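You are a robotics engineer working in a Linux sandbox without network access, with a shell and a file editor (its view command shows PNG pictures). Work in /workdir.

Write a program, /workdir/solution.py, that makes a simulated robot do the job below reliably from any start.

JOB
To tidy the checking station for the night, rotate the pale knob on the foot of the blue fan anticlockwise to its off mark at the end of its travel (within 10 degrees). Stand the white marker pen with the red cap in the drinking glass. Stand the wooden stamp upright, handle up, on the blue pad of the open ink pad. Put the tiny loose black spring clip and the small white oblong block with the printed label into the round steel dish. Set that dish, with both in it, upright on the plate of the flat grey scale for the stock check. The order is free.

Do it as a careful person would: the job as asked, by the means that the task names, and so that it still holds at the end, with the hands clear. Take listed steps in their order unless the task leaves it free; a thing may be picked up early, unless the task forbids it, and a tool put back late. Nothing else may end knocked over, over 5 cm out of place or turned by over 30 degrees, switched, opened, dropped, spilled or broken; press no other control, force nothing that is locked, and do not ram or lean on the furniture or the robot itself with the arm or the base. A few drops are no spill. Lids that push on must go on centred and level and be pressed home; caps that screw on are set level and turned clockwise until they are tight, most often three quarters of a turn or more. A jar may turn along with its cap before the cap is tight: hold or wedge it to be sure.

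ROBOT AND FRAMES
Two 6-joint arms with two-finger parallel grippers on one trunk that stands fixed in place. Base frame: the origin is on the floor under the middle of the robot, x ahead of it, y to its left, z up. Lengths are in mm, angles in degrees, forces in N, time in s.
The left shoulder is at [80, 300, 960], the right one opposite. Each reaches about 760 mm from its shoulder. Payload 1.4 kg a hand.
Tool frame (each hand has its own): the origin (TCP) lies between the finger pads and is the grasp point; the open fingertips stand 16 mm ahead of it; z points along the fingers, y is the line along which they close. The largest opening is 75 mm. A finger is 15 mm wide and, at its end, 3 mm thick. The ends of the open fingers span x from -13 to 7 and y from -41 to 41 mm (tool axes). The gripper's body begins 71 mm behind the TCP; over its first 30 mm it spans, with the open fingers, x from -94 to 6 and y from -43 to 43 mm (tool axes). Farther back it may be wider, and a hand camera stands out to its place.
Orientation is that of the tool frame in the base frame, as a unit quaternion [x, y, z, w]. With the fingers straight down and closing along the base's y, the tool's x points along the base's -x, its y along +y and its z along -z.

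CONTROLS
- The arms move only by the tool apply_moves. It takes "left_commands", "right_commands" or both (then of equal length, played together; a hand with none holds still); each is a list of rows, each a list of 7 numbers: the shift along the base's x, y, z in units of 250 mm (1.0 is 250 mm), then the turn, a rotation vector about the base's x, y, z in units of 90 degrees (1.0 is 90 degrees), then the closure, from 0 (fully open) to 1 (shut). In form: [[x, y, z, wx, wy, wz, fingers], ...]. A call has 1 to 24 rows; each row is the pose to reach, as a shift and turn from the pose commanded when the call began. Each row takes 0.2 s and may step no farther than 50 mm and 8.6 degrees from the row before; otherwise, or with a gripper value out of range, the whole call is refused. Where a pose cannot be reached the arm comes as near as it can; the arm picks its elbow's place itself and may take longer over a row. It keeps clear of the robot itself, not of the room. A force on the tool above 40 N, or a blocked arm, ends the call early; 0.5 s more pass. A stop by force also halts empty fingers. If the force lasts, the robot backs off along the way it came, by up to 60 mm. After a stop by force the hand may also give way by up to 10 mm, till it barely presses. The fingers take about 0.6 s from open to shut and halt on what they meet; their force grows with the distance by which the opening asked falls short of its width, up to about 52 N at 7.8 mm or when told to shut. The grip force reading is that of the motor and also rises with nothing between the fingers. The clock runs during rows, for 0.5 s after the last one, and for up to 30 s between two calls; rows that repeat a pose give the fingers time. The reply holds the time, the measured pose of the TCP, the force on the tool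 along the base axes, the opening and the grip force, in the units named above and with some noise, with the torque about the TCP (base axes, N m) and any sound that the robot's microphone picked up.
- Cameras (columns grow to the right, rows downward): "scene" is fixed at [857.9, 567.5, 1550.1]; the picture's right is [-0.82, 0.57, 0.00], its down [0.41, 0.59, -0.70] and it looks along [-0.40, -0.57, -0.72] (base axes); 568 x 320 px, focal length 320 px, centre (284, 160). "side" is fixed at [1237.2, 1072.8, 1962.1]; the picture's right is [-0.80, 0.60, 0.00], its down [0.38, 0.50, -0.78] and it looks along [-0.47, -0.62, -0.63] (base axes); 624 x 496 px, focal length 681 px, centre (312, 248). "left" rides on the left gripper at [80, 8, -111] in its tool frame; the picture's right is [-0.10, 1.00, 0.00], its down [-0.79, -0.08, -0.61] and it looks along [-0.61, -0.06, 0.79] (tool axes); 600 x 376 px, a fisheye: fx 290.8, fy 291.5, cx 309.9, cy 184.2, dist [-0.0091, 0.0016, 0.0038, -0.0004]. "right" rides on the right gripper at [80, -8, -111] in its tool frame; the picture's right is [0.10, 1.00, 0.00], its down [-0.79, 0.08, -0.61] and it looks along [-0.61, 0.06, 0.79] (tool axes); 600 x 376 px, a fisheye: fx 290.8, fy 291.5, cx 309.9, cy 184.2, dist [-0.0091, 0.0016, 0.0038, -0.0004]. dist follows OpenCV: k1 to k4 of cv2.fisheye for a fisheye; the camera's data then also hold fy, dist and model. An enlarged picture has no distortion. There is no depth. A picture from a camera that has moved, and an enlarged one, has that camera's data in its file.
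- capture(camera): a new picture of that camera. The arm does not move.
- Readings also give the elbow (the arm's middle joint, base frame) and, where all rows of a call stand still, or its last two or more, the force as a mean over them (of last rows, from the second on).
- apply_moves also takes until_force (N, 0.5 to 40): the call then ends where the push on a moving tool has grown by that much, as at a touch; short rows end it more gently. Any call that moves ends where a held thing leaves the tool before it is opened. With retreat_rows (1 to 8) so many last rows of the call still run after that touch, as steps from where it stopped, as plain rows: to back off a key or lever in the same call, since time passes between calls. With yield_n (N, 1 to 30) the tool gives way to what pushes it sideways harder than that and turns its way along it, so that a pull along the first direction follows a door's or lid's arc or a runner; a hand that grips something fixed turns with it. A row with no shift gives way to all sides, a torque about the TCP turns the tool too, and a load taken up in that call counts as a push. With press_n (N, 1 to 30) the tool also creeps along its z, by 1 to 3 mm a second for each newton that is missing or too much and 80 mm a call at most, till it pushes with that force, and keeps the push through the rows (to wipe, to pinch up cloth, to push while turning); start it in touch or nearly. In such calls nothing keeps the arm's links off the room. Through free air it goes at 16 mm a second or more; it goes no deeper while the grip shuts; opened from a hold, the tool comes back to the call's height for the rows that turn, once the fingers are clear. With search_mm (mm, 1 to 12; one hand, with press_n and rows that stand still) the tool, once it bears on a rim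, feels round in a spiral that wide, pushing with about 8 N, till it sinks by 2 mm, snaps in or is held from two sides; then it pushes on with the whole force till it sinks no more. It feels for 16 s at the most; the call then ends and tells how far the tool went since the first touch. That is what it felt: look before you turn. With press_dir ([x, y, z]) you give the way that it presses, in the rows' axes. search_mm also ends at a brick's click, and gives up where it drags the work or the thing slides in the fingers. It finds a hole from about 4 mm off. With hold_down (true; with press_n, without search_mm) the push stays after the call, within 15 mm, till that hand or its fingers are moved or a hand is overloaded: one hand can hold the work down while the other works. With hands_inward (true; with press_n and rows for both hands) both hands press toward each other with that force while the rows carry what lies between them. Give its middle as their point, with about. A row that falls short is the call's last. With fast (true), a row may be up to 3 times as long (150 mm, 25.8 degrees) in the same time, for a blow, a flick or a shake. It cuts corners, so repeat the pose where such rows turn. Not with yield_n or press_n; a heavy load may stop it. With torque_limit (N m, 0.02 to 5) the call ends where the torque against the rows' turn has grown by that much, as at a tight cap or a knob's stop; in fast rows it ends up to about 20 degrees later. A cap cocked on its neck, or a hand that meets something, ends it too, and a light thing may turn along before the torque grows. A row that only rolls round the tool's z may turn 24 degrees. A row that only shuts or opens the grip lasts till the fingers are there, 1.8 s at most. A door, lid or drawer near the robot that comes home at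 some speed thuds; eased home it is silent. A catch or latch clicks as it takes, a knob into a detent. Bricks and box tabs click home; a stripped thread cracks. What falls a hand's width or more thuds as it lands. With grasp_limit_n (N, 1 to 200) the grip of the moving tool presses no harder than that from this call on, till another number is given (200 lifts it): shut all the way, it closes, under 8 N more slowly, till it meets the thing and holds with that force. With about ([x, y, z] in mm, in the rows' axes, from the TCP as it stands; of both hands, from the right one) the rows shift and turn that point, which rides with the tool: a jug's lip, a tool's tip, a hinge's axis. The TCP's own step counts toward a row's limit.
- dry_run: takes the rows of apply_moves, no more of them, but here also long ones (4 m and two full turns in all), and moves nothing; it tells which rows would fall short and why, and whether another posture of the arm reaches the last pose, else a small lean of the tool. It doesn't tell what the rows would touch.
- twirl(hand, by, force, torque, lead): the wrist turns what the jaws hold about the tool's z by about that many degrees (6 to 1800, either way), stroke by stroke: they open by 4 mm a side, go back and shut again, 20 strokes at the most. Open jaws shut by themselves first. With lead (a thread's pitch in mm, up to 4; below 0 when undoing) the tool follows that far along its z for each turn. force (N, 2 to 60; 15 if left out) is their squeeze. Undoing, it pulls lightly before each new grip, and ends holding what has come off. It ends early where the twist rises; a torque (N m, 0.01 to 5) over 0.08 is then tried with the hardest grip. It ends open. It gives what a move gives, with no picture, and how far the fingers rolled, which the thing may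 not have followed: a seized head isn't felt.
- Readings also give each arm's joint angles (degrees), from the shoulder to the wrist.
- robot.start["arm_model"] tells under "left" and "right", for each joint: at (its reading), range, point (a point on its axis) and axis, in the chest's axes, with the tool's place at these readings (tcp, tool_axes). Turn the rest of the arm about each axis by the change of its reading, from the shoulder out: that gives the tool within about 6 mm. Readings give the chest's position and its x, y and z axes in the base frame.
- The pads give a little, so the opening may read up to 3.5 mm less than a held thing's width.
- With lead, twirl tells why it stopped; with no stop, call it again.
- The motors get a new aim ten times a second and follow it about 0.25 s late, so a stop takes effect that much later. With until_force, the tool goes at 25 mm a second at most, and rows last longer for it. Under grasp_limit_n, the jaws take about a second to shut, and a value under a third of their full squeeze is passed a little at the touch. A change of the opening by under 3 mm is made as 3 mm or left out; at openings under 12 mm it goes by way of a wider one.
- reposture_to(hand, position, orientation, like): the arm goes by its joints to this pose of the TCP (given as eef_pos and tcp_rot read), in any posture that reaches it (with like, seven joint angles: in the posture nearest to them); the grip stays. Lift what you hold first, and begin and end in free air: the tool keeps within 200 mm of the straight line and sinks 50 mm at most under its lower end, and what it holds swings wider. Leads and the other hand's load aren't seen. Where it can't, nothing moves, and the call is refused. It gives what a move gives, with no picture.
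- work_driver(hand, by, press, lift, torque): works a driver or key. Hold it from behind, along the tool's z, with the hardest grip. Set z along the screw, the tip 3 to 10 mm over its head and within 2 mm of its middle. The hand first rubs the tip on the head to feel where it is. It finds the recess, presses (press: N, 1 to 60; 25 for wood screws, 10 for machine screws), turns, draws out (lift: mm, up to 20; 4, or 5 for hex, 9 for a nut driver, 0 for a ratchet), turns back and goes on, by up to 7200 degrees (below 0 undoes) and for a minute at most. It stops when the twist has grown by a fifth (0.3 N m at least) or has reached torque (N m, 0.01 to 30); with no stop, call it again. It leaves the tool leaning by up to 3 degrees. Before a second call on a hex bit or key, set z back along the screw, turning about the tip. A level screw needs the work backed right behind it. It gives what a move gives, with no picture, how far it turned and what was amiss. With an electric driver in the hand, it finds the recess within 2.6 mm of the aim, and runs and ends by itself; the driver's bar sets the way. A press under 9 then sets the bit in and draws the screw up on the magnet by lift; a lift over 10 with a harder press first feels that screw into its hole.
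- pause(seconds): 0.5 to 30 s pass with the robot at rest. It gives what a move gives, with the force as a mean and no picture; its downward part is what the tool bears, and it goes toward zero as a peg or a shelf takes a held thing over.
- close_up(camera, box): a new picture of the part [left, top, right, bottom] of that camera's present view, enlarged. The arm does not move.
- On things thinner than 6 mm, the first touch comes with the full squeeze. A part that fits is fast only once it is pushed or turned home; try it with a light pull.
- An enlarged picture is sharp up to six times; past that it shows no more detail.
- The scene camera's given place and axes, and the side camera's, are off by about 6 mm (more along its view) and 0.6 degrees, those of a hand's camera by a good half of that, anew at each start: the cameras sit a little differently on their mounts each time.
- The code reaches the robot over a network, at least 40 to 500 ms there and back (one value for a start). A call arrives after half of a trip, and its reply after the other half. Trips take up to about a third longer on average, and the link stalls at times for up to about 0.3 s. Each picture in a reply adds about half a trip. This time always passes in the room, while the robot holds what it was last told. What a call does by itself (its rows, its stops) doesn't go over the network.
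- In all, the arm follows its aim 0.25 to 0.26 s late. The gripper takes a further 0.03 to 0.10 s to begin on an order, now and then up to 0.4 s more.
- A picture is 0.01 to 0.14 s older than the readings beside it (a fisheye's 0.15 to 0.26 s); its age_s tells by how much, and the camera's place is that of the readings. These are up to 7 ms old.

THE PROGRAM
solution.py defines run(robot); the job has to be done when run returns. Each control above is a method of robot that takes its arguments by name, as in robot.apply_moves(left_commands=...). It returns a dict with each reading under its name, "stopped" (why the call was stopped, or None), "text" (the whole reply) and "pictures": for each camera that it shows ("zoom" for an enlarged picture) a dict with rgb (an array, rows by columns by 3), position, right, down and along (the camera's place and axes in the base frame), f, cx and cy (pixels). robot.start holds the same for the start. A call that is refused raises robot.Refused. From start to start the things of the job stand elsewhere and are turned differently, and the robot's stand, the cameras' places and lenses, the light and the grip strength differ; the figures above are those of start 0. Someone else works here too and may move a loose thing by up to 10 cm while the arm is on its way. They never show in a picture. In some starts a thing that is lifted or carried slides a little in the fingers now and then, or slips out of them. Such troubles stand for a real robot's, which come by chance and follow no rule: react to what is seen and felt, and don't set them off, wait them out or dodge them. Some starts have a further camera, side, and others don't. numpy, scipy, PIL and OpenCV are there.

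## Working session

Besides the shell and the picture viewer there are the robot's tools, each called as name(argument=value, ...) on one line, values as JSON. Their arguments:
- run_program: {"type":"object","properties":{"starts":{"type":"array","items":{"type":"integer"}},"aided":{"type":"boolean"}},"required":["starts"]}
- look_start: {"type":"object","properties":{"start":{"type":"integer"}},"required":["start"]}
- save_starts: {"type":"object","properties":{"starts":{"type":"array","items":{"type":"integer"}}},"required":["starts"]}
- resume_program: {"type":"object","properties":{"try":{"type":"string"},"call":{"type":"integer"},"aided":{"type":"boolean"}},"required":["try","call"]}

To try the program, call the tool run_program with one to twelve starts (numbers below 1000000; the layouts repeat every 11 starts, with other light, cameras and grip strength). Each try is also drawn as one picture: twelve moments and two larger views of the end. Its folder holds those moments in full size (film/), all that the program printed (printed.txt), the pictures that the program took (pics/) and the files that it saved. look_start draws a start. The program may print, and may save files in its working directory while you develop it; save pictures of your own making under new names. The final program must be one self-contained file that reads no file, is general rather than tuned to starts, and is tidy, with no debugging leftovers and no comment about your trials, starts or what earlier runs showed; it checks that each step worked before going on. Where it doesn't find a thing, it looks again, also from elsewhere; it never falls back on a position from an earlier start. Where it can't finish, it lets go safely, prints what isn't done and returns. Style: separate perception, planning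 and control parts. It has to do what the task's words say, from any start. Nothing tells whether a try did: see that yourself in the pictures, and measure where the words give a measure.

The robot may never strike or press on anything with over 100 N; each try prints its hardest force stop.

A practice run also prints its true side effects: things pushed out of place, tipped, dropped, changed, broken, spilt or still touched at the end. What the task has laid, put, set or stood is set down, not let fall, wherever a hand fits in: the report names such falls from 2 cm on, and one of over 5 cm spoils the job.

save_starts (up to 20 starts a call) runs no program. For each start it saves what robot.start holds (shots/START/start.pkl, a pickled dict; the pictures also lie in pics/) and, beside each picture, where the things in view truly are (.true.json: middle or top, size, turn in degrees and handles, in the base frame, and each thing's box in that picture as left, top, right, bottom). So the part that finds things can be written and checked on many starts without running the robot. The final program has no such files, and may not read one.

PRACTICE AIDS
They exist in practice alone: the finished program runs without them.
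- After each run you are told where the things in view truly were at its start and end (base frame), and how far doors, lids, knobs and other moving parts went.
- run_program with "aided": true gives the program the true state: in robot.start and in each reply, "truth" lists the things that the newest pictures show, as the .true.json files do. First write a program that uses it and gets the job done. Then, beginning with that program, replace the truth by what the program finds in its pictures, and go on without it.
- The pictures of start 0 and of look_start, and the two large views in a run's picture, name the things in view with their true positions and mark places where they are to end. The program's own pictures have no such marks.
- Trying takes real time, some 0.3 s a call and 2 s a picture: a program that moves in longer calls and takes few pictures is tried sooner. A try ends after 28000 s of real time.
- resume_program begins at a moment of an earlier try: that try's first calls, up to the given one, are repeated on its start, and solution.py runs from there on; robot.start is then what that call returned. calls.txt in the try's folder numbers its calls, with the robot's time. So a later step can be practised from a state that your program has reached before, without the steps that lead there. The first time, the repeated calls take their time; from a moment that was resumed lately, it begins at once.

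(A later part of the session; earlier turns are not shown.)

```bash
cd /workdir && cat src/c_things.py
```

```text
# ======================================================================================================
# Perception: the things, and how they are found
# ======================================================================================================

class Box:
    """A box with rounded upright edges."""

    def __init__(self, low, high, rounding=1.0, colour=None):
        self.middle, self.half = np.add(high, low) / 2, np.subtract(high, low) / 2
        self.rounding, self.colour = rounding, colour
        core = self.half - (rounding, rounding, 0)
        self.vertices = (self.middle + box_corners(-core, core)[:, None] + circle(rounding, 0, 12)).reshape(-1, 3)

    def distance(self, points):
        over = np.abs(points - self.middle) - self.half + (self.rounding, self.rounding, 0)
        sideways = np.hypot(*np.moveaxis(np.maximum(over[..., :2], 0), -1, 0)) + np.minimum(over[..., :2].max(-1), 0)
        sideways, upward = sideways - self.rounding, over[..., 2]
        return np.hypot(np.maximum(sideways, 0), np.maximum(upward, 0)) + np.minimum(np.maximum(sideways, upward), 0)


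class Lathe:
    """A convex profile of (radius, height) points, spun about the z axis of a pose; filled to the axis unless hollow."""

    def __init__(self, profile, colour=None, pose=np.eye(4), hollow=False):
        profile = np.array(profile, float)
        self.colour, self.to_local = colour, inverse(pose)
        self.vertices = apply(pose, np.vstack([circle(radius, height, 32) for radius, height in profile]))
        section = profile if hollow else np.vstack([profile, profile * (-1, 1)])
        angles = np.arange(16) * np.pi / 8
        self.normals = np.vstack([ConvexHull(section).equations[:, :2], np.c_[np.cos(angles), np.sin(angles)]])
        self.normals = self.normals[hollow | (self.normals[:, 0] > -1e-6)]
        self.limits = np.max(section @ self.normals.T, 0)

    def distance(self, points):
        local = apply(self.to_local, points)
        flat = np.stack([np.hypot(local[..., 0], local[..., 1]), local[..., 2]], -1)
        return np.max(flat @ self.normals.T - self.limits, -1)


@dataclass(eq=False)
class Kind:
    """What a thing looks like, with its origin under its middle when it rests as usual."""

    name: str
    parts: list
    period: float = 2 * np.pi
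    rim: tuple = None
    tumbled: tuple = ()
    proof: float = 0.5

    def __post_init__(self):
        self.vertices = np.vstack([part.vertices for part in self.parts])
        self.vertices = self.vertices[ConvexHull(self.vertices).vertices]
        self.shown = [part for part in self.parts if part.colour]
        points = circle(*self.rim[:2]) if self.rim else np.vstack([part.vertices for part in self.shown])
        self.corners = box_corners(points.min(0), points.max(0))
        self.middle = self.corners.mean(0)
        self.radius = np.linalg.norm(points - self.middle, axis=-1).max()
        self.box = box_corners(self.vertices.min(0), self.vertices.max(0))

    @cached_property
    def skin(self):
        """Points spread over the outside."""
        edges = self.vertices[ConvexHull(self.vertices).simplices[:, :2]]
        points = np.vstack([self.vertices, *np.linspace(edges[:, 0], edges[:, 1], 12)])
        cells = np.round((points - self.middle) / max(self.radius / 6, 4))
        return points[np.unique(cells, axis=0, return_index=True)[1]]

    def rest(self, tumble=np.eye(4)):
        """The thing's pose over the origin, when it has been turned over in some way."""
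        return moved(tumble, -apply(tumble, self.middle[None])[0] * (1, 1, 0) - apply(tumble, self.vertices)[:, 2].min() * Z)


@dataclass(eq=False)
class Thing:
    kind: Kind
    pose: np.ndarray
    quality: float = 1.0
    views: list = field(default_factory=list)
    exposure: float = 0.0

    @property
    def place(self):
        return self.pose[:3, 3]

    @property
    def middle(self):
        return apply(self.pose, self.kind.middle[None])[0]

    @property
    def tilt(self):
        return np.arccos(np.clip(self.pose[2, 2], -1, 1))

    def distance(self, points):
        local = apply(inverse(self.pose), points)
        return np.min([part.distance(local) for part in self.kind.parts], 0)


ALONG_X = turn(Y, np.pi / 2)
PEN_AXIS = shift(9 * Z) @ ALONG_X
FAN_AXIS = shift([32, 0, 265]) @ ALONG_X
KNOB_SEAT = shift(65 * X)
DIAL, KNOB_TOP, RIDGE = 36.0, 50.0, np.array([15.5, 4.5, 61.3])
PAN_CENTRE, PAD_CENTRE = np.array([18.0, 0, 18]), np.array([0, 0, 14.0])
DISH_FLOOR, GLASS_FLOOR, STAMP_BALL = 13.5, 10.0, 63.0

BLOCK = Kind("block", [Box((-37, -18, 1), (37, 18, 21), 3, "grey"), Box((-36.5, -17.5, 0), (36.5, 17.5, 21)),
                       Box((-36.5, -17.5, 21), (36.5, 17.5, 22), 3, "pale")], np.pi, tumbled=(turn(X, np.pi / 2),))
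CLIP = Kind("clip", [Box((-15, -2.3, 0.4), (4, 1.2, 13.6), 0.3, "black"), Box((3, -1.8, 0.4), (14, 1.6, 13.6), 0.3, "black"),
                     Box((13, -1, 1), (19.5, 1.7, 13), 0.8, "black"),
                     *(Lathe([(3.3, low), (3.3, low + 1.8)], "black", shift([-15, 2.8, 0])) for low in (0, 12.2))],
            tumbled=(turn(X, np.pi), turn(X, 1.62), turn(X, -1.44)), proof=0.6)
PEN = Kind("pen", [Lathe([(8.4, -67.5), (8.4, -59)], "red", PEN_AXIS), Lathe([(8.4, -59), (8.4, 20)], "pale", PEN_AXIS),
                   Lathe([(9.2, 23), (9.2, 64), (7, 67.5)], "red", PEN_AXIS)])
STAMP = Kind("stamp", [Box((-31, -15, 5), (31, 15, 19), 3, "orange"), Box((-30, -15, 0), (30, 15, 5)),
                       Lathe([(8.5, 19), (7.5, 36)], "orange"),
                       Lathe([(7.5, 36), (13.5, 52), (15.5, 62), (14.5, 69), (10.5, 75), (4, 78)], "orange")],
             np.pi, tumbled=(turn(X, np.pi / 2), turn(Y, 106 * DEG)))
DISH = Kind("dish", [Lathe([(60, 0), (66, DISH_FLOOR)]), Lathe([(64, 8), (66, 8), (75, 42), (72, 42)], hollow=True)],
            0, rim=(74, 42, "glint"), proof=0.55)
GLASS = Kind("glass", [Lathe([(34, 0), (35, GLASS_FLOOR)]), Lathe([(31, 0), (34, 0), (40, 92), (37, 92)], hollow=True)],
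             0, rim=(38.8, 92, "dark line"), proof=0.4)
PAD = Kind("ink pad", [Box((-31.5, -50.5, 13.5), (31.5, 50.5, 14), 1, "blue"), Box((-36, -55, 0), (36, 55, 15)),
                       Box((38, -54, 0), (108, 54, 6), 1, "grey")])
SCALE = Kind("scale", [Box((-110, -85, 13), (110, 85, 18), 15, "pale"), Box((-108, -83, 0), (108, 83, 13), 15),
                       Box((-99, -30, 18), (-75, 30, 18.2), 1, "green"), Box((-97, -66, 18), (-75, -44, 21), 10)])
FAN = Kind("fan", [Lathe([(104, 3), (104, 12), (85, 20), (28, 36)], "blue"), Lathe([(34.5, 10), (34.5, 36)], "blue", KNOB_SEAT),
                   Lathe([(24, 36), (17, 120)], "blue"), Lathe([(16, 36), (14, KNOB_TOP)], "pale", KNOB_SEAT),
                   Lathe([(20, 120), (20, 230)]), Lathe([(55, -142), (55, -40)], None, FAN_AXIS),
                   Box((-220, -70, 0), (-95, 70, 15)),
                   Lathe([(60, -55), (110, -40), (136, -6), (136, 6), (122, 28), (90, 47), (35, 58)], None, FAN_AXIS)])
KNOB = Kind("knob", [Lathe([(15.8, 36), (14, KNOB_TOP)], "grey"),
                     Box((-RIDGE[0], -RIDGE[1], KNOB_TOP), RIDGE, 2, "grey")], np.pi)
COUNTER = Kind("counter", [Box((-29, -35, 2), (29, 35, 44), 6, "green"), Box((-32, -48, 0), (32, 48, 2)),
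                           Lathe([(12, 55), (12, 61)], "pale", shift([2, 11, 0])),
                           Lathe([(7.5, 54), (7.5, 59)], "red", shift([2, -21, 0])), Box((-12, -30, 44), (16, 25, 56), 12)],
               proof=0.4)

HOMES = {DISH: SCALE, BLOCK: DISH, CLIP: DISH, STAMP: PAD, PEN: GLASS}
FLOORS = {SCALE: PAN_CENTRE[2], PAD: PAD_CENTRE[2], DISH: DISH_FLOOR}


def level_under(points, things):
    """The height of what a thing would rest on, if it were let down at some points."""
    level = np.full(points.shape[:-1], BENCH)
    for thing in things:
        if thing.kind in FLOORS:
            floor = thing.place[2] + FLOORS[thing.kind]
            level = np.where(thing.distance(points * (1, 1, 0) + (floor - 2) * Z) < 0, np.maximum(level, floor), level)
    return level


def ramp(values, low, high):
    return np.clip((values - low) / (high - low), 0, 1)


def likeness(tints, colour):
    """From 0 to 1: how well tints (log brightness, red over green, green over blue) match a colour."""
    light, red, yellow = np.moveaxis(tints, -1, 0)
    warmth, green = red + yellow, yellow - red
    neutral = ramp(warmth, 0.28, 0.13) * ramp(warmth, -0.5, -0.25)
    return {"pale": lambda: neutral * ramp(light, 0.1, 0.35),
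            "grey": lambda: neutral,
            "green": lambda: neutral * ramp(green, 0.05, 0.12),
            "black": lambda: ramp(light + 2 * warmth, 0.25, -0.1) * ramp(light, 0.15, -0.1) * ramp(warmth, -0.5, -0.25),
            "red": lambda: ramp(green, -0.25, -0.5) * ramp(red, 0.3, 0.5),
            "blue": lambda: ramp(warmth, -0.25, -0.55),
            "orange": lambda: ramp(warmth + green + light / 4, 0.52, 0.72) * ramp(green, -0.1, 0),
            "wood": lambda: ramp(warmth, 0.12, 0.25) * ramp(green, 0.12, 0.06) * ramp(light, -0.9, -0.6)}[colour]()


def outline(kind, pose, eye, spacing):
    """Points on the edges that a thing shows to an eye, their outward normals and the colours inside of them."""
    if kind.rim:
        count = int(2 * np.pi * kind.rim[0] / spacing)
        points = apply(pose, circle(*kind.rim[:2], count))
        return points, unit(np.cross(np.roll(points, -1, 0) - np.roll(points, 1, 0), points - eye)), np.full(count, kind.rim[2])
    ahead = apply(pose, kind.middle[None])[0] - eye
    axes = np.linalg.svd(ahead[None])[2][1:]

    def flat(points):
        return (points - eye) @ axes.T * (ahead @ ahead) / np.maximum((points - eye) @ ahead, 1.0)[:, None]

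    parts = [apply(pose, part.vertices) for part in kind.shown]
    hulls = [ConvexHull(flat(vertices)) for vertices in parts]
    edges = []
    for part, vertices, hull in zip(kind.shown, parts, hulls):
        loop = vertices[np.r_[hull.vertices, hull.vertices[0]]]
        marks = np.r_[0, np.cumsum(np.linalg.norm(np.diff(flat(loop), axis=0), axis=-1))]
        along = np.linspace(0, marks[-1], int(marks[-1] / spacing) + 4, endpoint=False) + 0.01
        index = np.searchsorted(marks, along) - 1
        steps = loop[index + 1] - loop[index]
        points = loop[index] + steps * ((along - marks[index]) / np.diff(marks)[index])[:, None]
        normals = unit(np.cross(steps, points - eye))
        normals *= np.sign(np.sum(normals * (points - vertices.mean(0)), -1, keepdims=True))
        keep = np.ones(len(points), bool)
        for other, cover in zip(kind.shown, hulls):
            if other is not part and (other.colour == part.colour or other.vertices[:, 2].mean() > part.vertices[:, 2].mean() + 1):
                keep &= np.max(flat(points + 1.5 * normals) @ cover.equations[:, :2].T + cover.equations[:, 2], -1) > 0
        edges.append((points[keep], normals[keep], np.full(keep.sum(), part.colour)))
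    return [np.concatenate(column) for column in zip(*edges)]


def edge_evidence(view, points, normals, colours, reach):
    """For each edge point and each offset along its normal: how much the picture shows that edge there."""
    pixel = np.linalg.norm(points.mean(0) - view.place) / view.focal[0]
    step = max(reach / 16, 0.6 * pixel, 0.2)
    width = max(int(round((1.6 + pixel) / step)), 2)
    offsets = step * np.arange(-int(reach / step) - 1 - width, int(reach / step) + 2 + width)
    pixels = view.project(points[:, None] + offsets[:, None] * normals[:, None])
    tints, clear = view.tints(pixels, step / pixel), sample(view.clear, pixels) > 0.99
    windows = np.lib.stride_tricks.sliding_window_view
    light = windows(tints[..., 0], 2 * width + 1, 1)
    if colours[0] == "dark line":
        evidence = ramp(np.minimum(light[..., 0], light[..., -1]) - light[..., width - 1:width + 2].mean(-1), 0.03, 0.25)
    elif colours[0] == "glint":
        change = np.linalg.norm(np.diff(tints * (1, 1.5, 1.5), axis=1), axis=-1)
        evidence = np.tanh(np.maximum(windows(change, 2 * width, 1) @ np.hanning(2 * width + 2)[1:-1] - 0.08, 0) / 0.35)
    else:
        match = np.zeros(clear.shape)
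        for colour in set(colours):
            match[colours == colour] = likeness(tints[colours == colour], colour)
        by_colour = 0.65 * (1 - match[:, -width:].mean(1, keepdims=True))
        match, tints = windows(match, 2 * width + 1, 1), windows(tints, 2 * width + 1, 1)
        inside, outside = match[..., :width].mean(-1), match[..., -width:].mean(-1)
        contrast = np.linalg.norm(tints[..., :width].mean(-1) - tints[..., -width:].mean(-1), axis=-1)
        evidence = by_colour * np.maximum(inside - outside, 0) + (1 - by_colour) * inside * np.tanh(contrast / 0.3)
    seen = windows(clear, 2 * width + 1, 1).all(-1)
    return offsets[width:-width], evidence * seen, seen[:, seen.shape[1] // 2], pixel


def sightlines(thing, view, others, reach):
    """A thing's edge points that a view can see, with the evidence along their normals."""
    points, normals, colours = outline(thing.kind, thing.pose, view.place, np.clip(thing.kind.radius / 9, 2, 7))
    offsets, evidence, seen, pixel = edge_evidence(view, points, normals, colours, reach)
    for other in others:
        if passes_near(view.place, thing, other):
            way = points[:, None] + np.linspace(0.03, 0.9, 30)[:, None] * (view.place - points)[:, None]
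            seen &= other.distance(way).min(-1) > 0
    return points[seen], normals[seen], offsets, evidence[seen], seen.mean(), pixel


def passes_near(eye, thing, other):
    way = np.linspace(thing.middle, eye, 12)
    return other.kind is not GLASS and other.distance(way).min() < thing.kind.radius + 20


LEVEL = np.diag([25, 25, 0, 0, 0, 0.5])
FREE = np.diag([25, 25, 25, 0.4, 0.4, 0.5])
UPRIGHT = np.diag([12, 12, 3, 0.25, 0.25, 0.25])


def fit(thing, views, others=(), reaches=(10, 5, 2.5), freedom=LEVEL):
    """The thing, moved to where its edges lie on those in the views, and rated by how much of them shows.

    The rows of freedom are the shifts and turns (about its middle) by which it is likely to be off.
    """
    thing = Thing(thing.kind, thing.pose, 0.0, list(views))
    views = [view for view in views if view.shows(apply(thing.pose, thing.kind.corners))]
    used = np.zeros(len(freedom))
    for reach in reaches if views else ():
        equations = [edge_equations(thing, view, others, reach) for view in views]
        slopes, misses, weights = (np.concatenate(column) for column in zip(*equations))
        slopes, step = slopes @ freedom.T, np.zeros(len(freedom))
        for tolerance in np.geomspace(reach, max(reach / 6, 0.6), 5):
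            weighted = slopes.T * weights / (1 + ((misses - slopes @ step) / tolerance) ** 2) ** 2
            step = np.linalg.solve(weighted @ slopes + np.eye(len(step)), weighted @ misses - used)
        used += step
        thing.pose = moved(pivoted(thing.pose, thing.middle, step @ freedom[:, 3:]), step @ freedom[:, :3])
    shown = 0.0
    for view in views:
< truncated lines 272-281 >
...and how surely."""
    points, normals, offsets, evidence, share, pixel = sightlines(thing, view, others, reach)
    favoured = evidence * (1 - 0.4 * (offsets / offsets[-1]) ** 2)
    peak = evidence ** 3 * (np.abs(offsets - offsets[favoured.argmax(1), None]) < 1.0 + pixel)
    weights = favoured.max(1) ** 2 / (0.5 + pixel ** 2) * 16 * share / max(len(points), 1)
    return np.c_[normals, np.cross(points - thing.middle, normals)], peak @ offsets / (peak.sum(1) + 1e-9), weights


def best_fit(kind, poses, views, others=(), reach=10, freedom=LEVEL):
    """The best of the fits that start from many guesses."""
    rough = sorted((fit(Thing(kind, pose), views, others, (reach,), freedom) for pose in poses), key=rating)
    return max((fit(thing, views, others, (0.7 * reach, 0.4 * reach, 2), freedom) for thing in rough[-4:]), key=rating)


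def rating(thing):
    return thing.quality


class Plans:
    """Views laid over each other as seen from above, to search a part of the bench in."""

    def __init__(self, views, low, high):
        self.views, self.grid = views, Grid(np.array(low, float), np.array(high, float), 2.0)
        self.layers = {}

    def layer(self, colour, height):
        """How much the views agree on a colour at each place of some height."""
        key = colour, int(round(height / 4))
        if key not in self.layers:
            stations = {}
            for view in self.views:
                pixels, coarseness = view.plan_pixels(self.grid, height)
                weight = cv2.erode(sample(view.clear, pixels), square(3)) * (coarseness < 6) / (1 + coarseness ** 2 / 4)
                if view.place[2] > height + 25 and weight.any():
                    match = self.likeness(view.tints(pixels, 1.5 / np.median(coarseness[weight > 0])), colour)
                    known = stations.get(view.station, 0 * weight[None])
                    stations[view.station] = np.where(weight > known[0], [weight, weight * np.log(match + 0.15)], known)
            weights, total = np.sum([*stations.values(), np.zeros((2, *self.grid.shape), np.float32)], 0)
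            layer = (np.exp(total / (weights + 1e-6)) - 0.15) * weights / (weights + 0.05)
            self.layers[key] = self.small_spots(layer) if colour == "black" else layer
        return self.layers[key]

    def small_spots(self, layer):
        """A layer without its long patches, such as leads, edges and shadows."""
        _, labels, boxes, _ = cv2.connectedComponentsWithStats((layer > 0.22).astype(np.uint8))
        long = np.hypot(boxes[:, 2], boxes[:, 3]) * self.grid.cell > 75
        long[0] = False
        return layer * (1 - cv2.dilate(long[labels].astype(np.uint8), square(5)))

    @staticmethod
    def likeness(tints, colour):
        light = np.ascontiguousarray(tints[..., 0])
        if colour == "dark line":
            return ramp(cv2.morphologyEx(light, cv2.MORPH_BLACKHAT, square(5)), 0.05, 0.3)
        if colour == "glint":
            return ramp(cv2.morphologyEx(light, cv2.MORPH_GRADIENT, square(2)), 0.08, 0.45)
        return likeness(tints, colour)

    def patterns(self, kind, pose):
        """For each coloured part: its colour, its height and a kernel that answers to its plan."""
        half = int((kind.radius + np.linalg.norm(kind.middle[:2]) + 16) / self.grid.cell)
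        places = self.grid.cell * np.mgrid[-half:half + 1, -half:half + 1].transpose(1, 2, 0)
        if kind.rim:
            off = np.abs(np.linalg.norm(places, axis=-1) - kind.rim[0])
            yield kind.rim[2], kind.rim[1], (off < 1.6) / np.sum(off < 1.6) - (np.abs(off - 7) < 3) / np.sum(np.abs(off - 7) < 3)
        for part in kind.shown:
            vertices = apply(pose, part.vertices)
            if np.ptp(vertices[:, 2]) < 60:
                walls = ConvexHull(vertices[:, :2]).equations
                off = np.max(places @ walls[:, :2].T + walls[:, 2], -1)
                inside, around = off < 0, (off > 3) & (off < 12)
                yield part.colour, vertices[:, 2].mean(), inside / inside.sum() - around / around.sum()

    def guesses(self, kind, rest, level, others, count):
        """The likeliest poses of a thing that rests in some way on a level."""
        period = kind.period if rest[2, 2] > 0.99 else 2 * np.pi
        yaws = np.arange(0, max(period, 0.01), np.clip(7 / kind.radius, 0.1, 0.26))
        poses = turn(Z, yaws) @ rest
        scores = np.array([np.mean([cv2.filter2D(self.layer(colour, level + height), -1, kernel.astype(np.float32))
                                    for colour, height, kernel in self.patterns(kind, pose)], 0) for pose in poses])
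        if level == BENCH:
            span = int(2 * (kind.radius + 30) / self.grid.cell)
            scores *= ramp(cv2.blur(self.layer("wood", BENCH), (span, span)), 0.03, 0.15)
        cells = np.argwhere(scores.max(0) > 0.06)
        feet = np.insert(self.grid.places(cells), 2, level + 5, 1)
        wrong = np.abs(level_under(feet, others) - level) > 2
        for other in others:
            wrong |= other.distance(feet) < 4
        scores[(slice(None), *cells[wrong].T)] = 0
        for _ in range(count):
            index, row, column = np.unravel_index(scores.argmax(), scores.shape)
            if scores[index, row, column] > 0.06:
                yield Thing(kind, moved(poses[index], np.r_[self.grid.places((row, column)), level]), scores[index, row, column])
            alike = np.abs(wrap(yaws - yaws[index], max(period, 0.01))) < 0.6
            scores[alike, max(row - 6, 0):row + 7, max(column - 6, 0):column + 7] = 0

    def find(self, kind, others, level=BENCH, tumbled=False):
        """Matches for a kind of thing on some level, where no other thing is."""
        found = []
        for rest in [kind.rest(tumble) for tumble in kind.tumbled] if tumbled else [np.eye(4)]:
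            for guess in self.guesses(kind, rest, level, others, 12):
                if len(found) < 3 or max(thing.quality for thing in found) < 0.72:
                    found.append(fit(guess, best_views(guess, self.views), others, (8, 5, 3, 2)))
        return found


def best_views(thing, views, count=5):
    """The views that show a thing largest, one from each station."""
    corners = apply(thing.pose, thing.kind.corners)
    size = {view: view.shows(corners) ** 2 * view.focal[0] / np.linalg.norm(thing.middle - view.place) for view in views}
    best = {view.station: view for view in sorted(size, key=size.get) if size[view] > 0}
    return sorted(best.values(), key=size.get, reverse=True)[:count]


class Clutter:
    """Places amid the bench where no view shows its wood and no known thing stands: something low lies there."""

    TOP = BENCH + 45

    def __init__(self, views, things):
        self.grid = Grid(np.array([200.0, -700.0]), np.array([920.0, 760.0]), 4.0)
        wood, seen = np.zeros((2, *self.grid.shape), np.float32)
        for view in views:
            pixels, coarseness = view.plan_pixels(self.grid, BENCH)
            shown = (sample(view.clear, pixels) > 0.99) & (coarseness < 8)
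            wood += shown * likeness(view.tints(pixels, 2), "wood")
            seen += shown
        free = (wood > 0.5) & (wood > 0.15 * seen)
        bench = np.zeros(self.grid.shape, np.uint8)
        fill_hull(bench, np.argwhere(cv2.erode(free.astype(np.uint8), square(9)))[:, ::-1], 1)
        cells = np.argwhere(bench & ~free & (seen > 0))
        for thing in things:
            cells = cells[thing.distance(np.insert(self.grid.places(cells), 2, BENCH + 12, 1)) > 30]
        covered = np.zeros(self.grid.shape, np.uint8)
        covered[tuple(cells.T)] = 1
        covered = cv2.morphologyEx(covered, cv2.MORPH_OPEN, square(7))
        self.away = np.minimum(cv2.distanceTransform(1 - covered, cv2.DIST_L2, 5) * self.grid.cell, 200)

    def distance(self, points):
        columns, rows = np.moveaxis(np.clip(self.grid.pixels(points).round(), 0, np.array(self.grid.shape[::-1]) - 1), -1, 0)
        away, above = self.away[rows.astype(int), columns.astype(int)], points[..., 2] - self.TOP
        return np.where(away > 0, np.hypot(away, np.maximum(above, 0)), above)


class Workplace:
    """Keeps track of the things on the bench."""

    KINDS = (FAN, SCALE, DISH, PAD, COUNTER, GLASS, BLOCK, PEN, STAMP, CLIP)
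    LOW, HIGH = np.array([270, -560]), np.array([840, 600])

    def __init__(self):
        self.things = {}
        self.missing = set(self.KINDS)
        self.clutter = None

    def others(self, kind):
        return [thing for thing in self.things.values() if thing.kind is not kind]

    def survey(self, views):
        """Looks all over the bench for the missing things."""
        plans = Plans(views, self.LOW, self.HIGH)
        for kind in self.KINDS:
            if kind in self.missing:
                self.search(kind, plans)

    def search_near(self, kind, views, reach=170):
        spot = self.things[kind].middle[:2]
        low = np.clip(spot - reach, self.LOW, self.HIGH - reach)
        return self.search(kind, Plans(views, low, np.minimum(low + 2 * reach, self.HIGH)))

    def search(self, kind, plans):
        """Looks for a thing on the bench, on other things and in its home, standing as usual or fallen over."""
        others = self.others(kind)
        floors = [thing.place[2] + FLOORS[thing.kind] for thing in others if thing.kind in FLOORS and kind in HOMES]
        found = []
        for tumbled, level in itertools.product((False, True), (BENCH, *floors)):
            if all(thing.quality < 0.72 for thing in found):
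                found += plans.find(kind, others, level, tumbled)
        if kind in (PEN, BLOCK) and HOMES[kind] in self.things and all(thing.quality < 0.72 for thing in found):
            found.append(self.fit_at_home(kind, plans.views))
        return bool(found) and self.accept(max(found, key=rating))

    def fit_at_home(self, kind, views):
        """The best match for the pen as it may lean in the glass, or for the block as it may lie in the dish."""
        foot = self.things[HOMES[kind]].place
        if kind is PEN:
            ends, leans, ways = combinations((-1, 1), degrees(12, 30, 18), degrees(0, 330, 30))
            feet = foot + (GLASS_FLOOR + 4) * Z - 36 * np.tan(leans)[:, None] * heading(ways)
            poses, freedom = shift(feet) @ turn(Z, ways) @ turn(Y, leans) @ pen_on_end(ends), UPRIGHT
        else:
            spots = foot + np.vstack([DISH_FLOOR * Z, circle(20, DISH_FLOOR, 6)])
            poses, freedom = (shift(spots)[:, None] @ turn(Z, degrees(0, 160, 20))).reshape(-1, 4, 4), LEVEL
        return best_fit(kind, poses, best_views(Thing(kind, poses[0]), views, 3), self.others(kind), 12, freedom)

    def match(self, kind, views):
        """A thing as new views show it about where it was."""
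        if kind is PEN and self.is_placed(PEN):
            return self.fit_at_home(PEN, views)
        known, others = self.things[kind], self.others(kind)
        views = best_views(known, views)
        flips = pivoted(known.pose, known.middle, np.pi * known.pose[:3, :3].T) if kind is CLIP else ()
        thing = best_fit(kind, [known.pose, *flips], views, others)
        if kind in HOMES and len(views) > 1 and thing.quality < 0.7:
            tilted = fit(thing, views, others, (10, 7, 4, 2), FREE)
            if tilted.quality > thing.quality + 0.12:
                return tilted
        return thing

    def accept(self, thing):
        """Takes a match as the thing's new pose, if it is good enough."""
        if thing.quality > thing.kind.proof:
            self.things[thing.kind] = thing
            self.missing.discard(thing.kind)
        return thing.quality > thing.kind.proof

    def is_placed(self, kind):
        """Whether a thing, as last seen, is where it belongs."""
        thing = self.things[kind]
        pose = inverse(self.things[HOMES[kind]].pose) @ thing.pose
        points, middle = apply(pose, kind.vertices), apply(pose, kind.middle[None])[0]
        lowest = points[points[:, 2].argmin()]
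        if kind is PEN:
            return np.hypot(*lowest[:2]) < 42 and abs(pose[2, 0]) > 0.7
        if kind is STAMP:
            return thing.tilt < 10 * DEG and np.all(np.abs(middle[:2]) < (12, 18)) and lowest[2] > 7
        if kind is DISH:
            return thing.tilt < 6 * DEG and np.all(np.abs(middle - PAN_CENTRE)[:2] < 18) and lowest[2] > 9
        return np.hypot(*middle[:2]) < 62 and middle[2] < 42


def pen_on_end(upper_end):
    """The pen's pose when it stands at the origin with its cap up (1) or down (-1)."""
    return shift(67.5 * Z) @ turn(Y, -upper_end * np.pi / 2) @ shift(-9 * Z)


def read_knob(fan, views):
    """The knob, and how far its ridge stands clockwise of the off mark."""
    seat = Thing(KNOB, fan.pose @ KNOB_SEAT)
    views = best_views(seat, views)
    knob = best_fit(KNOB, seat.pose @ turn(Z, degrees(0, 160, 20)), views, (), 7)
    if knob.quality < KNOB.proof:
        raise Trouble("the fan's knob cannot be made out")
    off = find_off_mark(knob.place, yaw_of(fan.pose) + np.pi, views)
    return knob, wrap(off - yaw_of(knob.pose) - 70 * DEG, np.pi) + 70 * DEG


def find_off_mark(axis, expected, views):
    """The direction of the figure 0 on the dial. The figures 1 and 2 follow it clockwise, 60 degrees apart."""
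    ways = expected + degrees(-150, 30, 1)
    ring = axis + DIAL * Z + np.arange(23.5, 30)[:, None, None] * heading(ways)
    ink = np.zeros(len(ways))
    for view in views:
        pixels = view.project(ring)
        red = sample(view.rgb, pixels)[..., 0] * (sample(view.clear, pixels) > 0.99)
        ink += cv2.morphologyEx(red, cv2.MORPH_TOPHAT, np.ones((1, 15), np.uint8)).mean(0)
    ink = np.convolve(ink, np.hanning(21), "same")
    comb = ink[20:41] + ink[80:101] + ink[140:161]
    return ways[140 + comb.argmax()] if 0 < comb.argmax() < 20 else expected


def fit_load(load, tool, views):
    """A held thing, in the tool's frame, where views show it. It may have slid, swung or sagged between the pads."""
    expected, pads, (x, y, z) = tool @ load.pose, apply(tool, PAD_SPOT[None])[0], tool[:3, :3].T
    turns = np.array([0.09 * x, 0.12 * y, 0.07 * z])
    freedom = np.block([[np.array([2.5 * x, y, 2.5 * z]), np.zeros((3, 3))],
                        [np.cross(turns, apply(expected, load.kind.middle[None]) - pads), turns]])
    views = best_views(Thing(load.kind, expected), views)
    seen = fit(Thing(load.kind, expected), views, (), (5, 3, 2), freedom)
    if seen.quality < 0.8:
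        most = 12 if load.kind is DISH else 72
        slides, swings, sags = combinations((0, 8), degrees(-most, most, 12), degrees(-7, 7, 7))
        poses = moved(expected, slides[:, None] * unit(y[2] * y - Z))
        poses = pivoted(poses, pads, swings[:, None] * y + sags[:, None] * x)
        other = best_fit(load.kind, poses, views, (), 7, freedom)
        seen = other if other.quality > max(seen.quality + 0.08, 0.6) else seen
    return Thing(load.kind, inverse(tool) @ seen.pose, seen.quality, views)
```

```bash
cd /workdir && cat dev/trace.py dev/knob.py tools/replay.py /tmp/c1.py /tmp/p1.py; ls runs | tail -30
```

```text
import pickle, time, traceback, inspect, os
np.set_printoptions(precision=1, suppress=True, linewidth=200)
LOG = open("log.txt", "w")
STATE = {"t": 0, "n": 0, "truth": {}, "cap": 1300}
class Cap(BaseException): pass
def log(*a): print(f"[{STATE['n']} {STATE['t']:.0f}s]", *a, file=LOG, flush=True)
class Recorder:
    def __init__(self, robot):
        self.robot, self.start, self.Refused = robot, robot.start, robot.Refused
    def __getattr__(self, name):
        def call(**k):
            if STATE["t"] > STATE["cap"]: raise Cap()
            r = getattr(self.robot, name)(**k)
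            STATE["n"] += 1; STATE["t"] = r.get("time_s", STATE["t"])
            if "right_contact_force" in r: STATE["reply"] = r
            for t in r.get("truth") or []: STATE["truth"][t["name"] + (" top" if "top" in t else "")] = t
            extra = [l for l in r["text"].split("\n") if any(w in l.lower() for w in ("sound", "heard", "click", "thud", "short", "stopped"))]
            if r.get("stopped") or extra or name == "reposture_to": log("  REPLY", name, r.get("stopped"), extra)
            return r
        return call
def wrap_method(cls, name, show):
    old = getattr(cls, name) if inspect.isclass(cls) else cls[name]
    def new(*a, **k):
        t0 = time.process_time()
        try:
            r = old(*a, **k)
        except Trouble as e:
            if not hasattr(e, "told"): e.told = log("  TROUBLE in", name, e)
            raise
        except Exception as e:
            if not hasattr(e, "told"): e.told = log("  ERROR", traceback.format_exc()); print("ERROR", repr(e)[:200])
            raise
        text = show(r, *a, **k)
        if text: log(name, text, f"cpu {time.process_time() - t0:.1f}" if time.process_time() - t0 > 3 else "")
        return r
    setattr(cls, name, new) if inspect.isclass(cls) else cls.__setitem__(name, new)
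TRUE = {'scale':'check scale','dish':'steel parts dish','ink pad':'ink pad top','glass':'tumbler','block':'LED driver','pen':'marker pen','stamp':'rubber stamp','clip':'spare clip','knob':'desk fan speed dial'}
def true(t):
    e = STATE["truth"].get(TRUE.get(t.kind.name))
    return f" true {np.array(e.get('centre', e.get('top')))}" if e else ""
def brief(t): return f"{t.kind.name} {t.middle} yaw {np.degrees(yaw_of(t.pose)):.0f} tilt {np.degrees(t.tilt):.0f} q{t.quality:.2f} e{t.exposure:.1f} v{len(t.views)}"
def tool(hand, pose):
    j, room = hand.solve(pose)
    return f"{hand.side[0]} {pose[:3, 3].round()} p{np.degrees(np.arccos(-pose[2, 2])):.0f} j5 {np.degrees(j[4]) - 90:.0f} j6 {np.degrees(j[5]):.0f} r{np.degrees(room):.0f}"
def pack(v): return dict(png=cv2.imencode(".png", v.rgb)[1], clear=np.packbits(v.clear > .5), focal=v.focal, centre=v.centre, bend=v.bend, pose=v.station.pose, offset=v.balance.offset, side=v.station.side)
def snap(label, thing, before=None, views=None, **more):
    others = JOB.workplace.others(thing.kind) if label not in ("load", "knob", "standby") else []
    label = f"fit_{STATE['n']:03d}_{label}_{thing.kind.name.replace(' ', '')}"
    pickle.dump(dict(kind=thing.kind.name, pose=thing.pose, before=(before or thing).pose, others=[(o.kind.name, o.pose) for o in others], truth=dict(STATE["truth"]),
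                     views=[pack(v) for v in views or thing.views], **more), open(label + ".pkl", "wb"))
    for k, v in enumerate(thing.views[:3]):
        c = thing.middle; ray = unit(c - v.place); r = unit(np.cross(ray, Z)); d = np.cross(ray, r); half = thing.kind.radius * 1.2 + 12
        g = np.linspace(-half, half, 300); P = c + g[None, :, None] * r + g[:, None, None] * d
        im = cv2.remap(np.ascontiguousarray(v.rgb[..., ::-1]), v.project(P).astype(np.float32), None, cv2.INTER_CUBIC)
        if v.shows(apply(thing.pose, thing.kind.corners)):
            P, N, off, ev, share, pixel = sightlines(thing, v, others, 2.0)
            q = P - v.place; q = q * (np.linalg.norm(c - v.place) / (q @ ray))[:, None] + v.place - c
            good = ev[:, np.abs(off) < 1.2 + pixel / 2].max(1) > .5 if len(P) else []
            for p, ok in zip(np.c_[q @ r, q @ d] / half * 149.5 + 149.5, good):
                cv2.circle(im, tuple(int(x) for x in np.clip(p, -999, 9999) * 16), 12, (0, 255, 0) if ok else (0, 0, 255), -1, cv2.LINE_AA, 4)
        cv2.putText(im, f"{label[4:]} {thing.quality:.2f}", (2, 296), 0, 0.45, (0, 255, 255), 1)
        cv2.imwrite(f"{label}_{k}.jpg", im)
    return brief(thing) + (f" moved {thing.middle - before.middle} {np.degrees(np.linalg.norm(rotation_between(before.pose, thing.pose))):.1f}d" if before else "") + true(thing)
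G = globals()
_fit = fit
def fit(thing, *a, **k):
    r = _fit(thing, *a, **k)
    caller = inspect.currentframe().f_back.f_code.co_name
    if caller in ("aim", "push_knob"): log(caller, snap({"aim": "aim"}.get(caller, "standby"), r, thing))
    return r
def pickled_world():
    pickle.dump((JOB.robot_start, {s: h.errors.values for s, h in JOB.hands.items()}, [(t.kind.name, t.pose) for t in JOB.things.values()], JOB.workplace.clutter.away), open(f"world_{STATE['n']:03d}.pkl", "wb"))
wrap_method(Workplace, "survey", lambda r, w, v: "; ".join(f"{t.kind.name} {t.place[:2].round()} {t.quality:.2f}" for t in w.things.values()) + f" missing {[k.name for k in w.missing]}"
            + (pickle.dump([pack(x) for x in v], open(f"survey_{STATE['n']:03d}.pkl", "wb")) or "" if w.missing else ""))
wrap_method(Workplace, "match", lambda r, w, k, v: snap("match", r, w.things[k], v))
wrap_method(Workplace, "search_near", lambda r, w, k, v: f"{r} " + snap("search", w.things[k], None, v))
wrap_method(G, "read_knob", lambda r, f, v: snap("knob", r[0]) + f" setting {np.degrees(r[1]):.1f} true {STATE['truth'].get('desk fan speed dial', {}).get('now')}")
wrap_method(G, "fit_load", lambda r, load, t, v: snap("load", Thing(r.kind, t @ r.pose, r.quality, r.views), Thing(r.kind, t @ load.pose), tool=t) + f" in tool {r.middle - load.middle} {np.degrees(rotation_between(load.pose, r.pose))}")
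wrap_method(G, "plan_stroke", lambda r, h, *a: f"cost {r[1]:.1f} start {np.degrees(r[0].start):.0f} yaw {np.degrees(np.arctan2(r[0].axes[1, 2], r[0].axes[0, 2])):.0f} " + tool(h, r[0].pose(r[0].start)))
wrap_method(G, "plan_transfer", lambda r, h, t, *a: f"{t.kind.name} " + (f"{r[0].cost:.1f} of {r[1]:.1f} {tool(h, r[0].pose)}" if r[0] else h.side + " none" + (pickled_world() or "")))
wrap_method(Job, "plan_release", lambda r, j, h, *a: f"{r.cost:.1f} {tool(h, r.pose)}")
wrap_method(G, "plan_route", lambda r, h, e, *a: f"{len(r)} legs to {tool(h, e)}")
wrap_method(Hand, "settle", lambda r, h, t, *a: f"{(h.pose - t)[:3, 3]}")
wrap_method(Hand, "line", lambda r, h, t, *a, **k: f"{t[:3, 3]} miss {(h.pose - t)[:3, 3]}" if inspect.currentframe().f_back.f_back.f_code.co_name != "push_on" else "")
wrap_method(Hand, "lower", lambda r, h, t, *a: f"rests at {r:.1f} off {(h.pose - t)[:3, 3]}")
wrap_method(Hand, "fingers", lambda r, h, o, *a, **k: f"asked {o:.0f} got {h.opening} force {STATE['reply'][h.side + '_grasp_force']}")
wrap_method(Stroke, "angle", lambda r, s, p: f"left {np.degrees(s.end - r):.0f} off {(p - s.pose(r))[:3, 3]} F {np.linalg.norm(JOB.hands['right'].force):.1f} felt {STATE['reply']['right_contact_force']}")
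for name in ("recover", "switch_off_fan", "bring_home", "locate", "pick_up", "deliver"): wrap_method(Job, name, lambda *a: "")
wrap_method(Job, "attempt", lambda r, j, s: f"==== {s.name} {r}" + ("" if r else (print(f"{STATE['t']:.0f}s {s.name}: {j.undone[s]}") or pickled_world() or "")))
_add = Calibration.add
def add(c, views, searches):
    before = views[0].station.pose.copy(); _add(c, views, searches); s = views[0].station
    if s.side: log("calib", (s.pose - before)[:3, 3], "support", c.support(s), "model", (c.errors[s.side].camera(s)[0] - s.pose)[:3, 3])
Calibration.add = add
_send = Hand.send
SENDS = []
def send(h, aims, *a, **k):
    before = h.read_joints; _send(h, aims, *a, **k)
    SENDS.append(dict(n=STATE["n"], side=h.side, aims=np.array(aims), before=before, after=h.read_joints, force=h.force.copy(), caller=inspect.currentframe().f_back.f_code.co_name))
Hand.send = send
def extra(job): pass
def run(robot):
    global JOB
    JOB = Job(Recorder(robot)); JOB.robot_start = {k: ({c: {a: b for a, b in p.items() if a != "rgb"} for c, p in v.items()} if k == "pictures" else v) for k, v in robot.start.items()}
    try:
        JOB.work(); extra(JOB); JOB.finish()
    except Cap:
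        print("TIME CAP")
    except Exception:
        log(traceback.format_exc()); print("CRASH", traceback.format_exc()[-300:])
    pickle.dump(SENDS, open("sends.pkl", "wb"))
    log("end", [k.name for k in JOB.undone])
STEPS = {KNOB: STEPS[KNOB]}
STATE["cap"] = 420
Job.PASSES = 1
def extra(job):
    hand = job.hands["right"]; a = shift([430, -300, 980]) @ tool_axes(0, 20 * DEG)
    def there_and_back():
        for d in (60 * Y, -40 * Z, 0 * X): hand.line(moved(a, d))
    job.go(hand, a); there_and_back()
    try:
        rows = hand.solve(between(a, moved(a, 90 * X), np.linspace(0, 1, 7)[1:]))[0]
        hand.send(rows - hand.errors.deviation(rows, hand.drift), until_force=0.5)
    except Trouble as e:
        log("STOP", e)
    hand.stopped = True; p = hand.pose; hand.resume(); log("resumed", (hand.pose - p)[:3, 3]); hand.line(a); there_and_back()
import sys,pickle,time; sys.path.insert(0,'/workdir/tools')
from lib import *
from mont import mont
np.set_printoptions(precision=2,suppress=True,linewidth=170)
def load(path):
    """hands, cameras, list of views of a recorded run (masks made as in the run)"""
    start,calls=pickle.load(open(path+'/log.pkl','rb'))
    class R: pass
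    r=R(); r.start=start
    hands={s:Hand(r,s) for s in SIDES}; cams=Cameras(r,hands); views=[]; last={}
    for name,k,rep in calls:
        if name in('apply_moves','pause'):
            for s in SIDES:
                if s+'_commands' in k: hands[s].take(rep)
        elif name=='capture':
            r.capture=lambda camera: rep
            c=k['camera']
            if c=='scene': v=cams.overview=cams.view(rep['pictures']['scene'],cams.overview.station)
            else: v=cams.from_hand(hands[c])
            last[c]=v; v.kind='full'; views.append(v)
        elif name=='close_up':
            c=k['camera']; v=cams.view(rep['pictures']['zoom'],last.get(c,cams.overview).station); v.kind='zoom'; views.append(v)
    return start,hands,cams,views
def truth_of(start):
    return {t['name']+(' top' if 'top' in t else ''):t for t in start['truth']}
def bgr(v): return np.ascontiguousarray(v.rgb[...,::-1])
def landmark_errors(views,T):
    """offset of a few coloured landmarks from the truth, median over views"""
    out={}
    marks={'pad':(T['ink pad top']['top'],75,lambda r,g,b:b>1.45*r),
           'block':(np.add(T['LED driver']['centre'],[0,0,4]),60,lambda r,g,b:(b>105)&(b>.75*r)),
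           'tare':(T['check scale tare button']['centre'],28,lambda r,g,b:g<75)}
    if 'count key' in T: marks['key']=(np.add(T['count key']['centre'],[0,0,1]),32,lambda r,g,b:b>125)
    for n,(c,h,f) in marks.items():
        c=np.array(c,float); g=np.arange(-h,h+.1,.5); P=c+g[:,None,None]*X+g[None,:,None]*Y; res=[]
        for v in views:
            px=v.project(P)
            if sample(v.clear,px).min()<.9 or unit(v.place-c)[2]<.55: continue
            m=f(*cv2.split(sample(v.rgb,px).astype(float))).astype(np.uint8)
            m=cv2.morphologyEx(m,cv2.MORPH_CLOSE,square(9))
            k,lab,st,cen=cv2.connectedComponentsWithStats(m)
            if k<2: continue
            i=1+st[1:,4].argmax(); (u,w),_,_=cv2.minAreaRect(np.argwhere(lab==i).astype(np.float32)); res.append((u*.5-h,w*.5-h))
        if res: out[n]=(len(res),np.median(res,0).round(1))
    return out

def calibrated(path):
    """survey views of a recorded run, calibrated; cached"""
    import os
    if os.path.exists(path+'/cal.pkl'):
        out=pickle.load(open(path+'/cal.pkl','rb'))
        for b in {v.balance for v in out[2]}: b.learn([v for v in out[2] if v.balance is b])
        return out
    start,hands,cams,views=load(path)
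    for s,h in hands.items(): h.errors.sightings=find_fingertips([v for v in views if v.station.side==s and v.kind=='full'],h.lens,75)
    use=[v for v in views if v.station.side or v.kind=='zoom']
    C=Calibration({s:h.errors for s,h in hands.items()}); C.add(use,[40,12,4])
    for s,b in cams.balances.items(): b.learn([v for v in use if v.station.side==s])
    out=(start,{s:h.errors for s,h in hands.items()},use,[C.support(s) for s in C.stations])
    pickle.dump(out,open(path+'/cal.pkl','wb')); return out
def crop(v,c,half,px=400):
    c=np.array(c,float); ray=unit(c-v.place); r=unit(np.cross(ray,Z)); d=np.cross(ray,r)
    g=np.linspace(-half,half,px); P=c+g[None,:,None]*r+g[:,None,None]*d
    im=cv2.remap(bgr(v),v.project(P).astype(np.float32),None,cv2.INTER_CUBIC)
    def pr(Q):
        q=Q-v.place; q=q*(np.linalg.norm(c-v.place)/(q@ray))[...,None]+v.place-c
        return np.stack([q@r,q@d],-1)/half*(px-1)/2+(px-1)/2
    return im,pr
def dots(im,pr,P,col=(0,255,0),r=12):
    for p in pr(np.array(P,float).reshape(-1,3)): cv2.circle(im,tuple(np.round(np.clip(p,-999,9999)*16).astype(int)),r,col,-1,cv2.LINE_AA,4)
def overlay(t,v,px=400,others=(),zoom=1.15,hidden=False):
    im,pr=crop(v,t.middle,t.kind.radius*zoom+5,px)
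    P,N,off,ev,share,pixel=sightlines(t,v,others,2.0)
    if hidden:
        for p in t.kind.parts:
            if not p.colour: dots(im,pr,apply(t.pose,p.vertices),(255,200,0),9)
    if len(P):
        good=ev[:,np.abs(off)<1.2+pixel/2].max(1)>.5
        dots(im,pr,P[good]); dots(im,pr,P[~good],(0,0,255))
    return im

def ortho(views,pose,z,half,px=400,n=3):
    """best views laid flat in a thing's frame (x down, y right), with a 10 mm dot grid"""
    g=np.linspace(-half,half,px); P=apply(pose,(g[:,None,None]*X+g[None,:,None]*Y+z*Z).reshape(-1,3)).reshape(px,px,3)
    c=P[px//2,px//2]; vs=sorted(views,key=lambda v:-sample(v.clear,v.project(P[::20,::20])).mean()**3*v.focal[0]/np.linalg.norm(c-v.place))[:n]
    im=np.mean([cv2.remap(bgr(v),v.project(P).astype(np.float32),None,cv2.INTER_CUBIC) for v in vs],0).astype(np.uint8)
    for a in range(-int(half//10)*10,int(half),10):
        for b in range(-int(half//10)*10,int(half),10):
            cv2.circle(im,(int((b+half)/2/half*(px-1)*16),int((a+half)/2/half*(px-1)*16)),10,(0,0,255) if a%50==0 or b%50==0 else (0,255,255),-1,cv2.LINE_AA,4)
    return im
NAMES={'scale':'check scale','dish':'steel parts dish','ink pad':'ink pad top','glass':'tumbler','block':'LED driver','pen':'marker pen','stamp':'rubber stamp','clip':'spare clip','fan':'desk fan speed dial'}
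def compare(found,T):
    """misses against the truth after the best common shift and turn"""
    A,B,N=[],[],[]
    for t in found:
        if t.kind.name in NAMES:
            e=T[NAMES[t.kind.name]]; B.append(e.get('centre',e.get('top'))[:2]); N.append(t)
            A.append((t.pose@KNOB_SEAT)[:2,3] if t.kind is FAN else t.place[:2])
    A,B=np.array(A),np.array(B); M=cv2.estimateAffinePartial2D(A,B,ransacReprojThreshold=4)[0]
    ang=np.arctan2(M[1,0],M[0,0]); R=turn(Z,ang)[:2,:2]; d=A@R.T-B; d-=np.median(d,0); out=[]
    for t,m in zip(N,d):
        e=T[NAMES[t.kind.name]]; y=np.degrees(yaw_of(t.pose)+ang)
        if t.kind is PAD: u=np.subtract(T['ink pad']['centre'],e['top']); y=wrap(y-np.degrees(np.arctan2(u[1],u[0])),360)
        elif t.kind is FAN: y-=125
        elif t.kind in (PEN,BLOCK,STAMP): y=wrap(y-e['yaw'],180)
        out.append(f"{t.kind.name} {m[0]:.1f},{m[1]:.1f}"+(f" {y:.0f}d" if t.kind.period else '')+f" q{t.quality:.2f}")
    return '; '.join(out)
KIND={k.name:k for k in (FAN,SCALE,DISH,PAD,COUNTER,GLASS,BLOCK,PEN,STAMP,CLIP)}
def world(n):
    """hands, things and clutter of a recorded survey"""
    import os
    if not os.path.exists(f'/tmp/world{n}.pkl'):
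        start,errors,use,sup=calibrated(f'runs/007_start{n}')
        found=[Thing(KIND[k],p) for k,p in pickle.load(open(f'/tmp/found{n}.pkl','rb')) if k!='clip']
        found.append(Plans(use,(300,-540),(820,560)).find(CLIP,found))
        pickle.dump((start,{s:e.values for s,e in errors.items()},[(t.kind.name,t.pose) for t in found],Clutter(use,found)),open(f'/tmp/world{n}.pkl','wb'))
    start,vals,found,cl=pickle.load(open(f'/tmp/world{n}.pkl','rb'))
    class R: pass
    r=R(); r.start=start; hands={s:Hand(r,s) for s in SIDES}
    for s in SIDES: hands[s].errors.change(vals[s]-hands[s].errors.values)
    return hands,{KIND[k]:Thing(KIND[k],p) for k,p in found},cl
def describe(hand,pose):
    j,room=hand.solve(pose); z=pose[:3,2]
    return f"p{np.degrees(np.arccos(-z[2])):.0f} j5 {np.degrees(j[4])-90:.0f} j6 {np.degrees(j[5]):.0f} r{np.degrees(room):.0f}"
KIND['knob']=KNOB
def load_fit(path):
    d=pickle.load(open(path,'rb')); views=[]
    for e in d['views']:
        v=View.__new__(View); v.rgb=cv2.imdecode(e['png'],1); v.size=np.array(v.rgb.shape[1::-1]); v.clear=np.unpackbits(e['clear'])[:v.rgb[...,0].size].reshape(v.rgb.shape[:2]).astype(np.float32)
        v.focal,v.centre,v.bend=e['focal'],e['centre'],e['bend']; v.station=Station(e['pose'],e['pose']); v.balance=Balance(); v.balance.offset=e['offset']; views.append(v)
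    k=KIND[d['kind']]
    return Thing(k,d['pose']),Thing(k,d['before']),views,[Thing(KIND[n],p) for n,p in d['others']],d['truth']
def run_world(path):
    start,vals,found,away=pickle.load(open(path,'rb'))
    class R: pass
    r=R(); r.start=start; hands={s:Hand(r,s) for s in SIDES}
    for s in SIDES: hands[s].errors.change(vals[s]-hands[s].errors.values)
    cl=Clutter.__new__(Clutter); cl.grid=Grid(np.array([200.0, -700.0]), np.array([920.0, 760.0]), 4.0); cl.away=away
    return hands,{KIND[k]:Thing(KIND[k],p) for k,p in found},cl
def why(hand,poses,opening,T,cl,load=None,floor=None):
    """gaps to each thing along poses"""
    j,room=hand.solve(poses); out=[f"room {np.degrees(room.min()):.0f}"]
    class No:
        def distance(self,p): return np.full(p.shape[:-1],200.)
    for name,ob in [(t.kind.name,Obstacles([t],No())) for t in T.values() if not load or t.kind is not load.kind]+[('clutter',Obstacles([],cl)),('bench',Obstacles([],No()))]:
        b,f=ob.gaps(hand,j,opening,load,floor)
        if b.min()<25 or f.min()<10: out.append(f"{name} {b.min():.0f}/{f.min():.1f}")
    return '; '.join(out)
import sys; sys.path.insert(0,'/workdir/tools')
from replay import *
for w in sys.argv[1:]:
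    hands,T,cl=run_world(w); print(w,{t.kind.name:(t.place.round(),round(np.degrees(yaw_of(t.pose)))) for t in T.values() if t.kind in (CLIP,DISH,BLOCK,COUNTER,SCALE,GLASS)})
    ob=Obstacles(T.values(),cl)
    for s,h in hands.items():
        G=plan_grasps(h,T[CLIP],ob); print(s,len(G))
        for g in G[:4]:
            r=plan_release(h,g,T[DISH],ob)
            print(f"  {g.cost:.1f}",describe(h,g.pose),g.pose[:3,2],why(h,ways_in(g.pose[None],g.approach[None])[0],g.opening,T,cl,None,760),'| rel',r and f"{r.cost:.1f}")
import sys; sys.path.insert(0,'/workdir/tools')
from replay import *
for n in sys.argv[1:]:
    hands,T,cl=world(n); t0=time.time(); out=[]
    def tr(k,home,T):
        res={s:plan_transfer(h,T[k],T[home],Obstacles(T.values(),cl)) for s,h in hands.items()}
        s=min(res,key=lambda s:res[s][2]); g,r,c=res[s]
        out.append(f"{k.name} "+(f"{s[0]} {g.cost:.1f}+{r.cost:.1f}" if g else "NONE"))
        if g: return {**T,k:Thing(k,r.pose@g.load.pose)}
        return T
    T1=tr(BLOCK,DISH,T); T1=tr(CLIP,DISH,T1); out.append('||')
    T2=tr(DISH,SCALE,T); T2=tr(BLOCK,DISH,T2); T2=tr(CLIP,DISH,T2); T2=tr(STAMP,PAD,T2); T2=tr(PEN,GLASS,T2)
    print(n,round(time.time()-t0),'; '.join(out),flush=True)
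007_start105
007_start106
007_start107
007_start108
007_start109
007_start110
008_start100
008_start104
008_start105
009_start100
009_start104
009_start105
010_start104
010_start105
010_start111
010_start112
011_start104
011_start105
011_start111
011_start112
012_start100
012_start101
012_start102
012_start103
012_start104
012_start105
013_start103
013_start104
014_start103
015_start103
```

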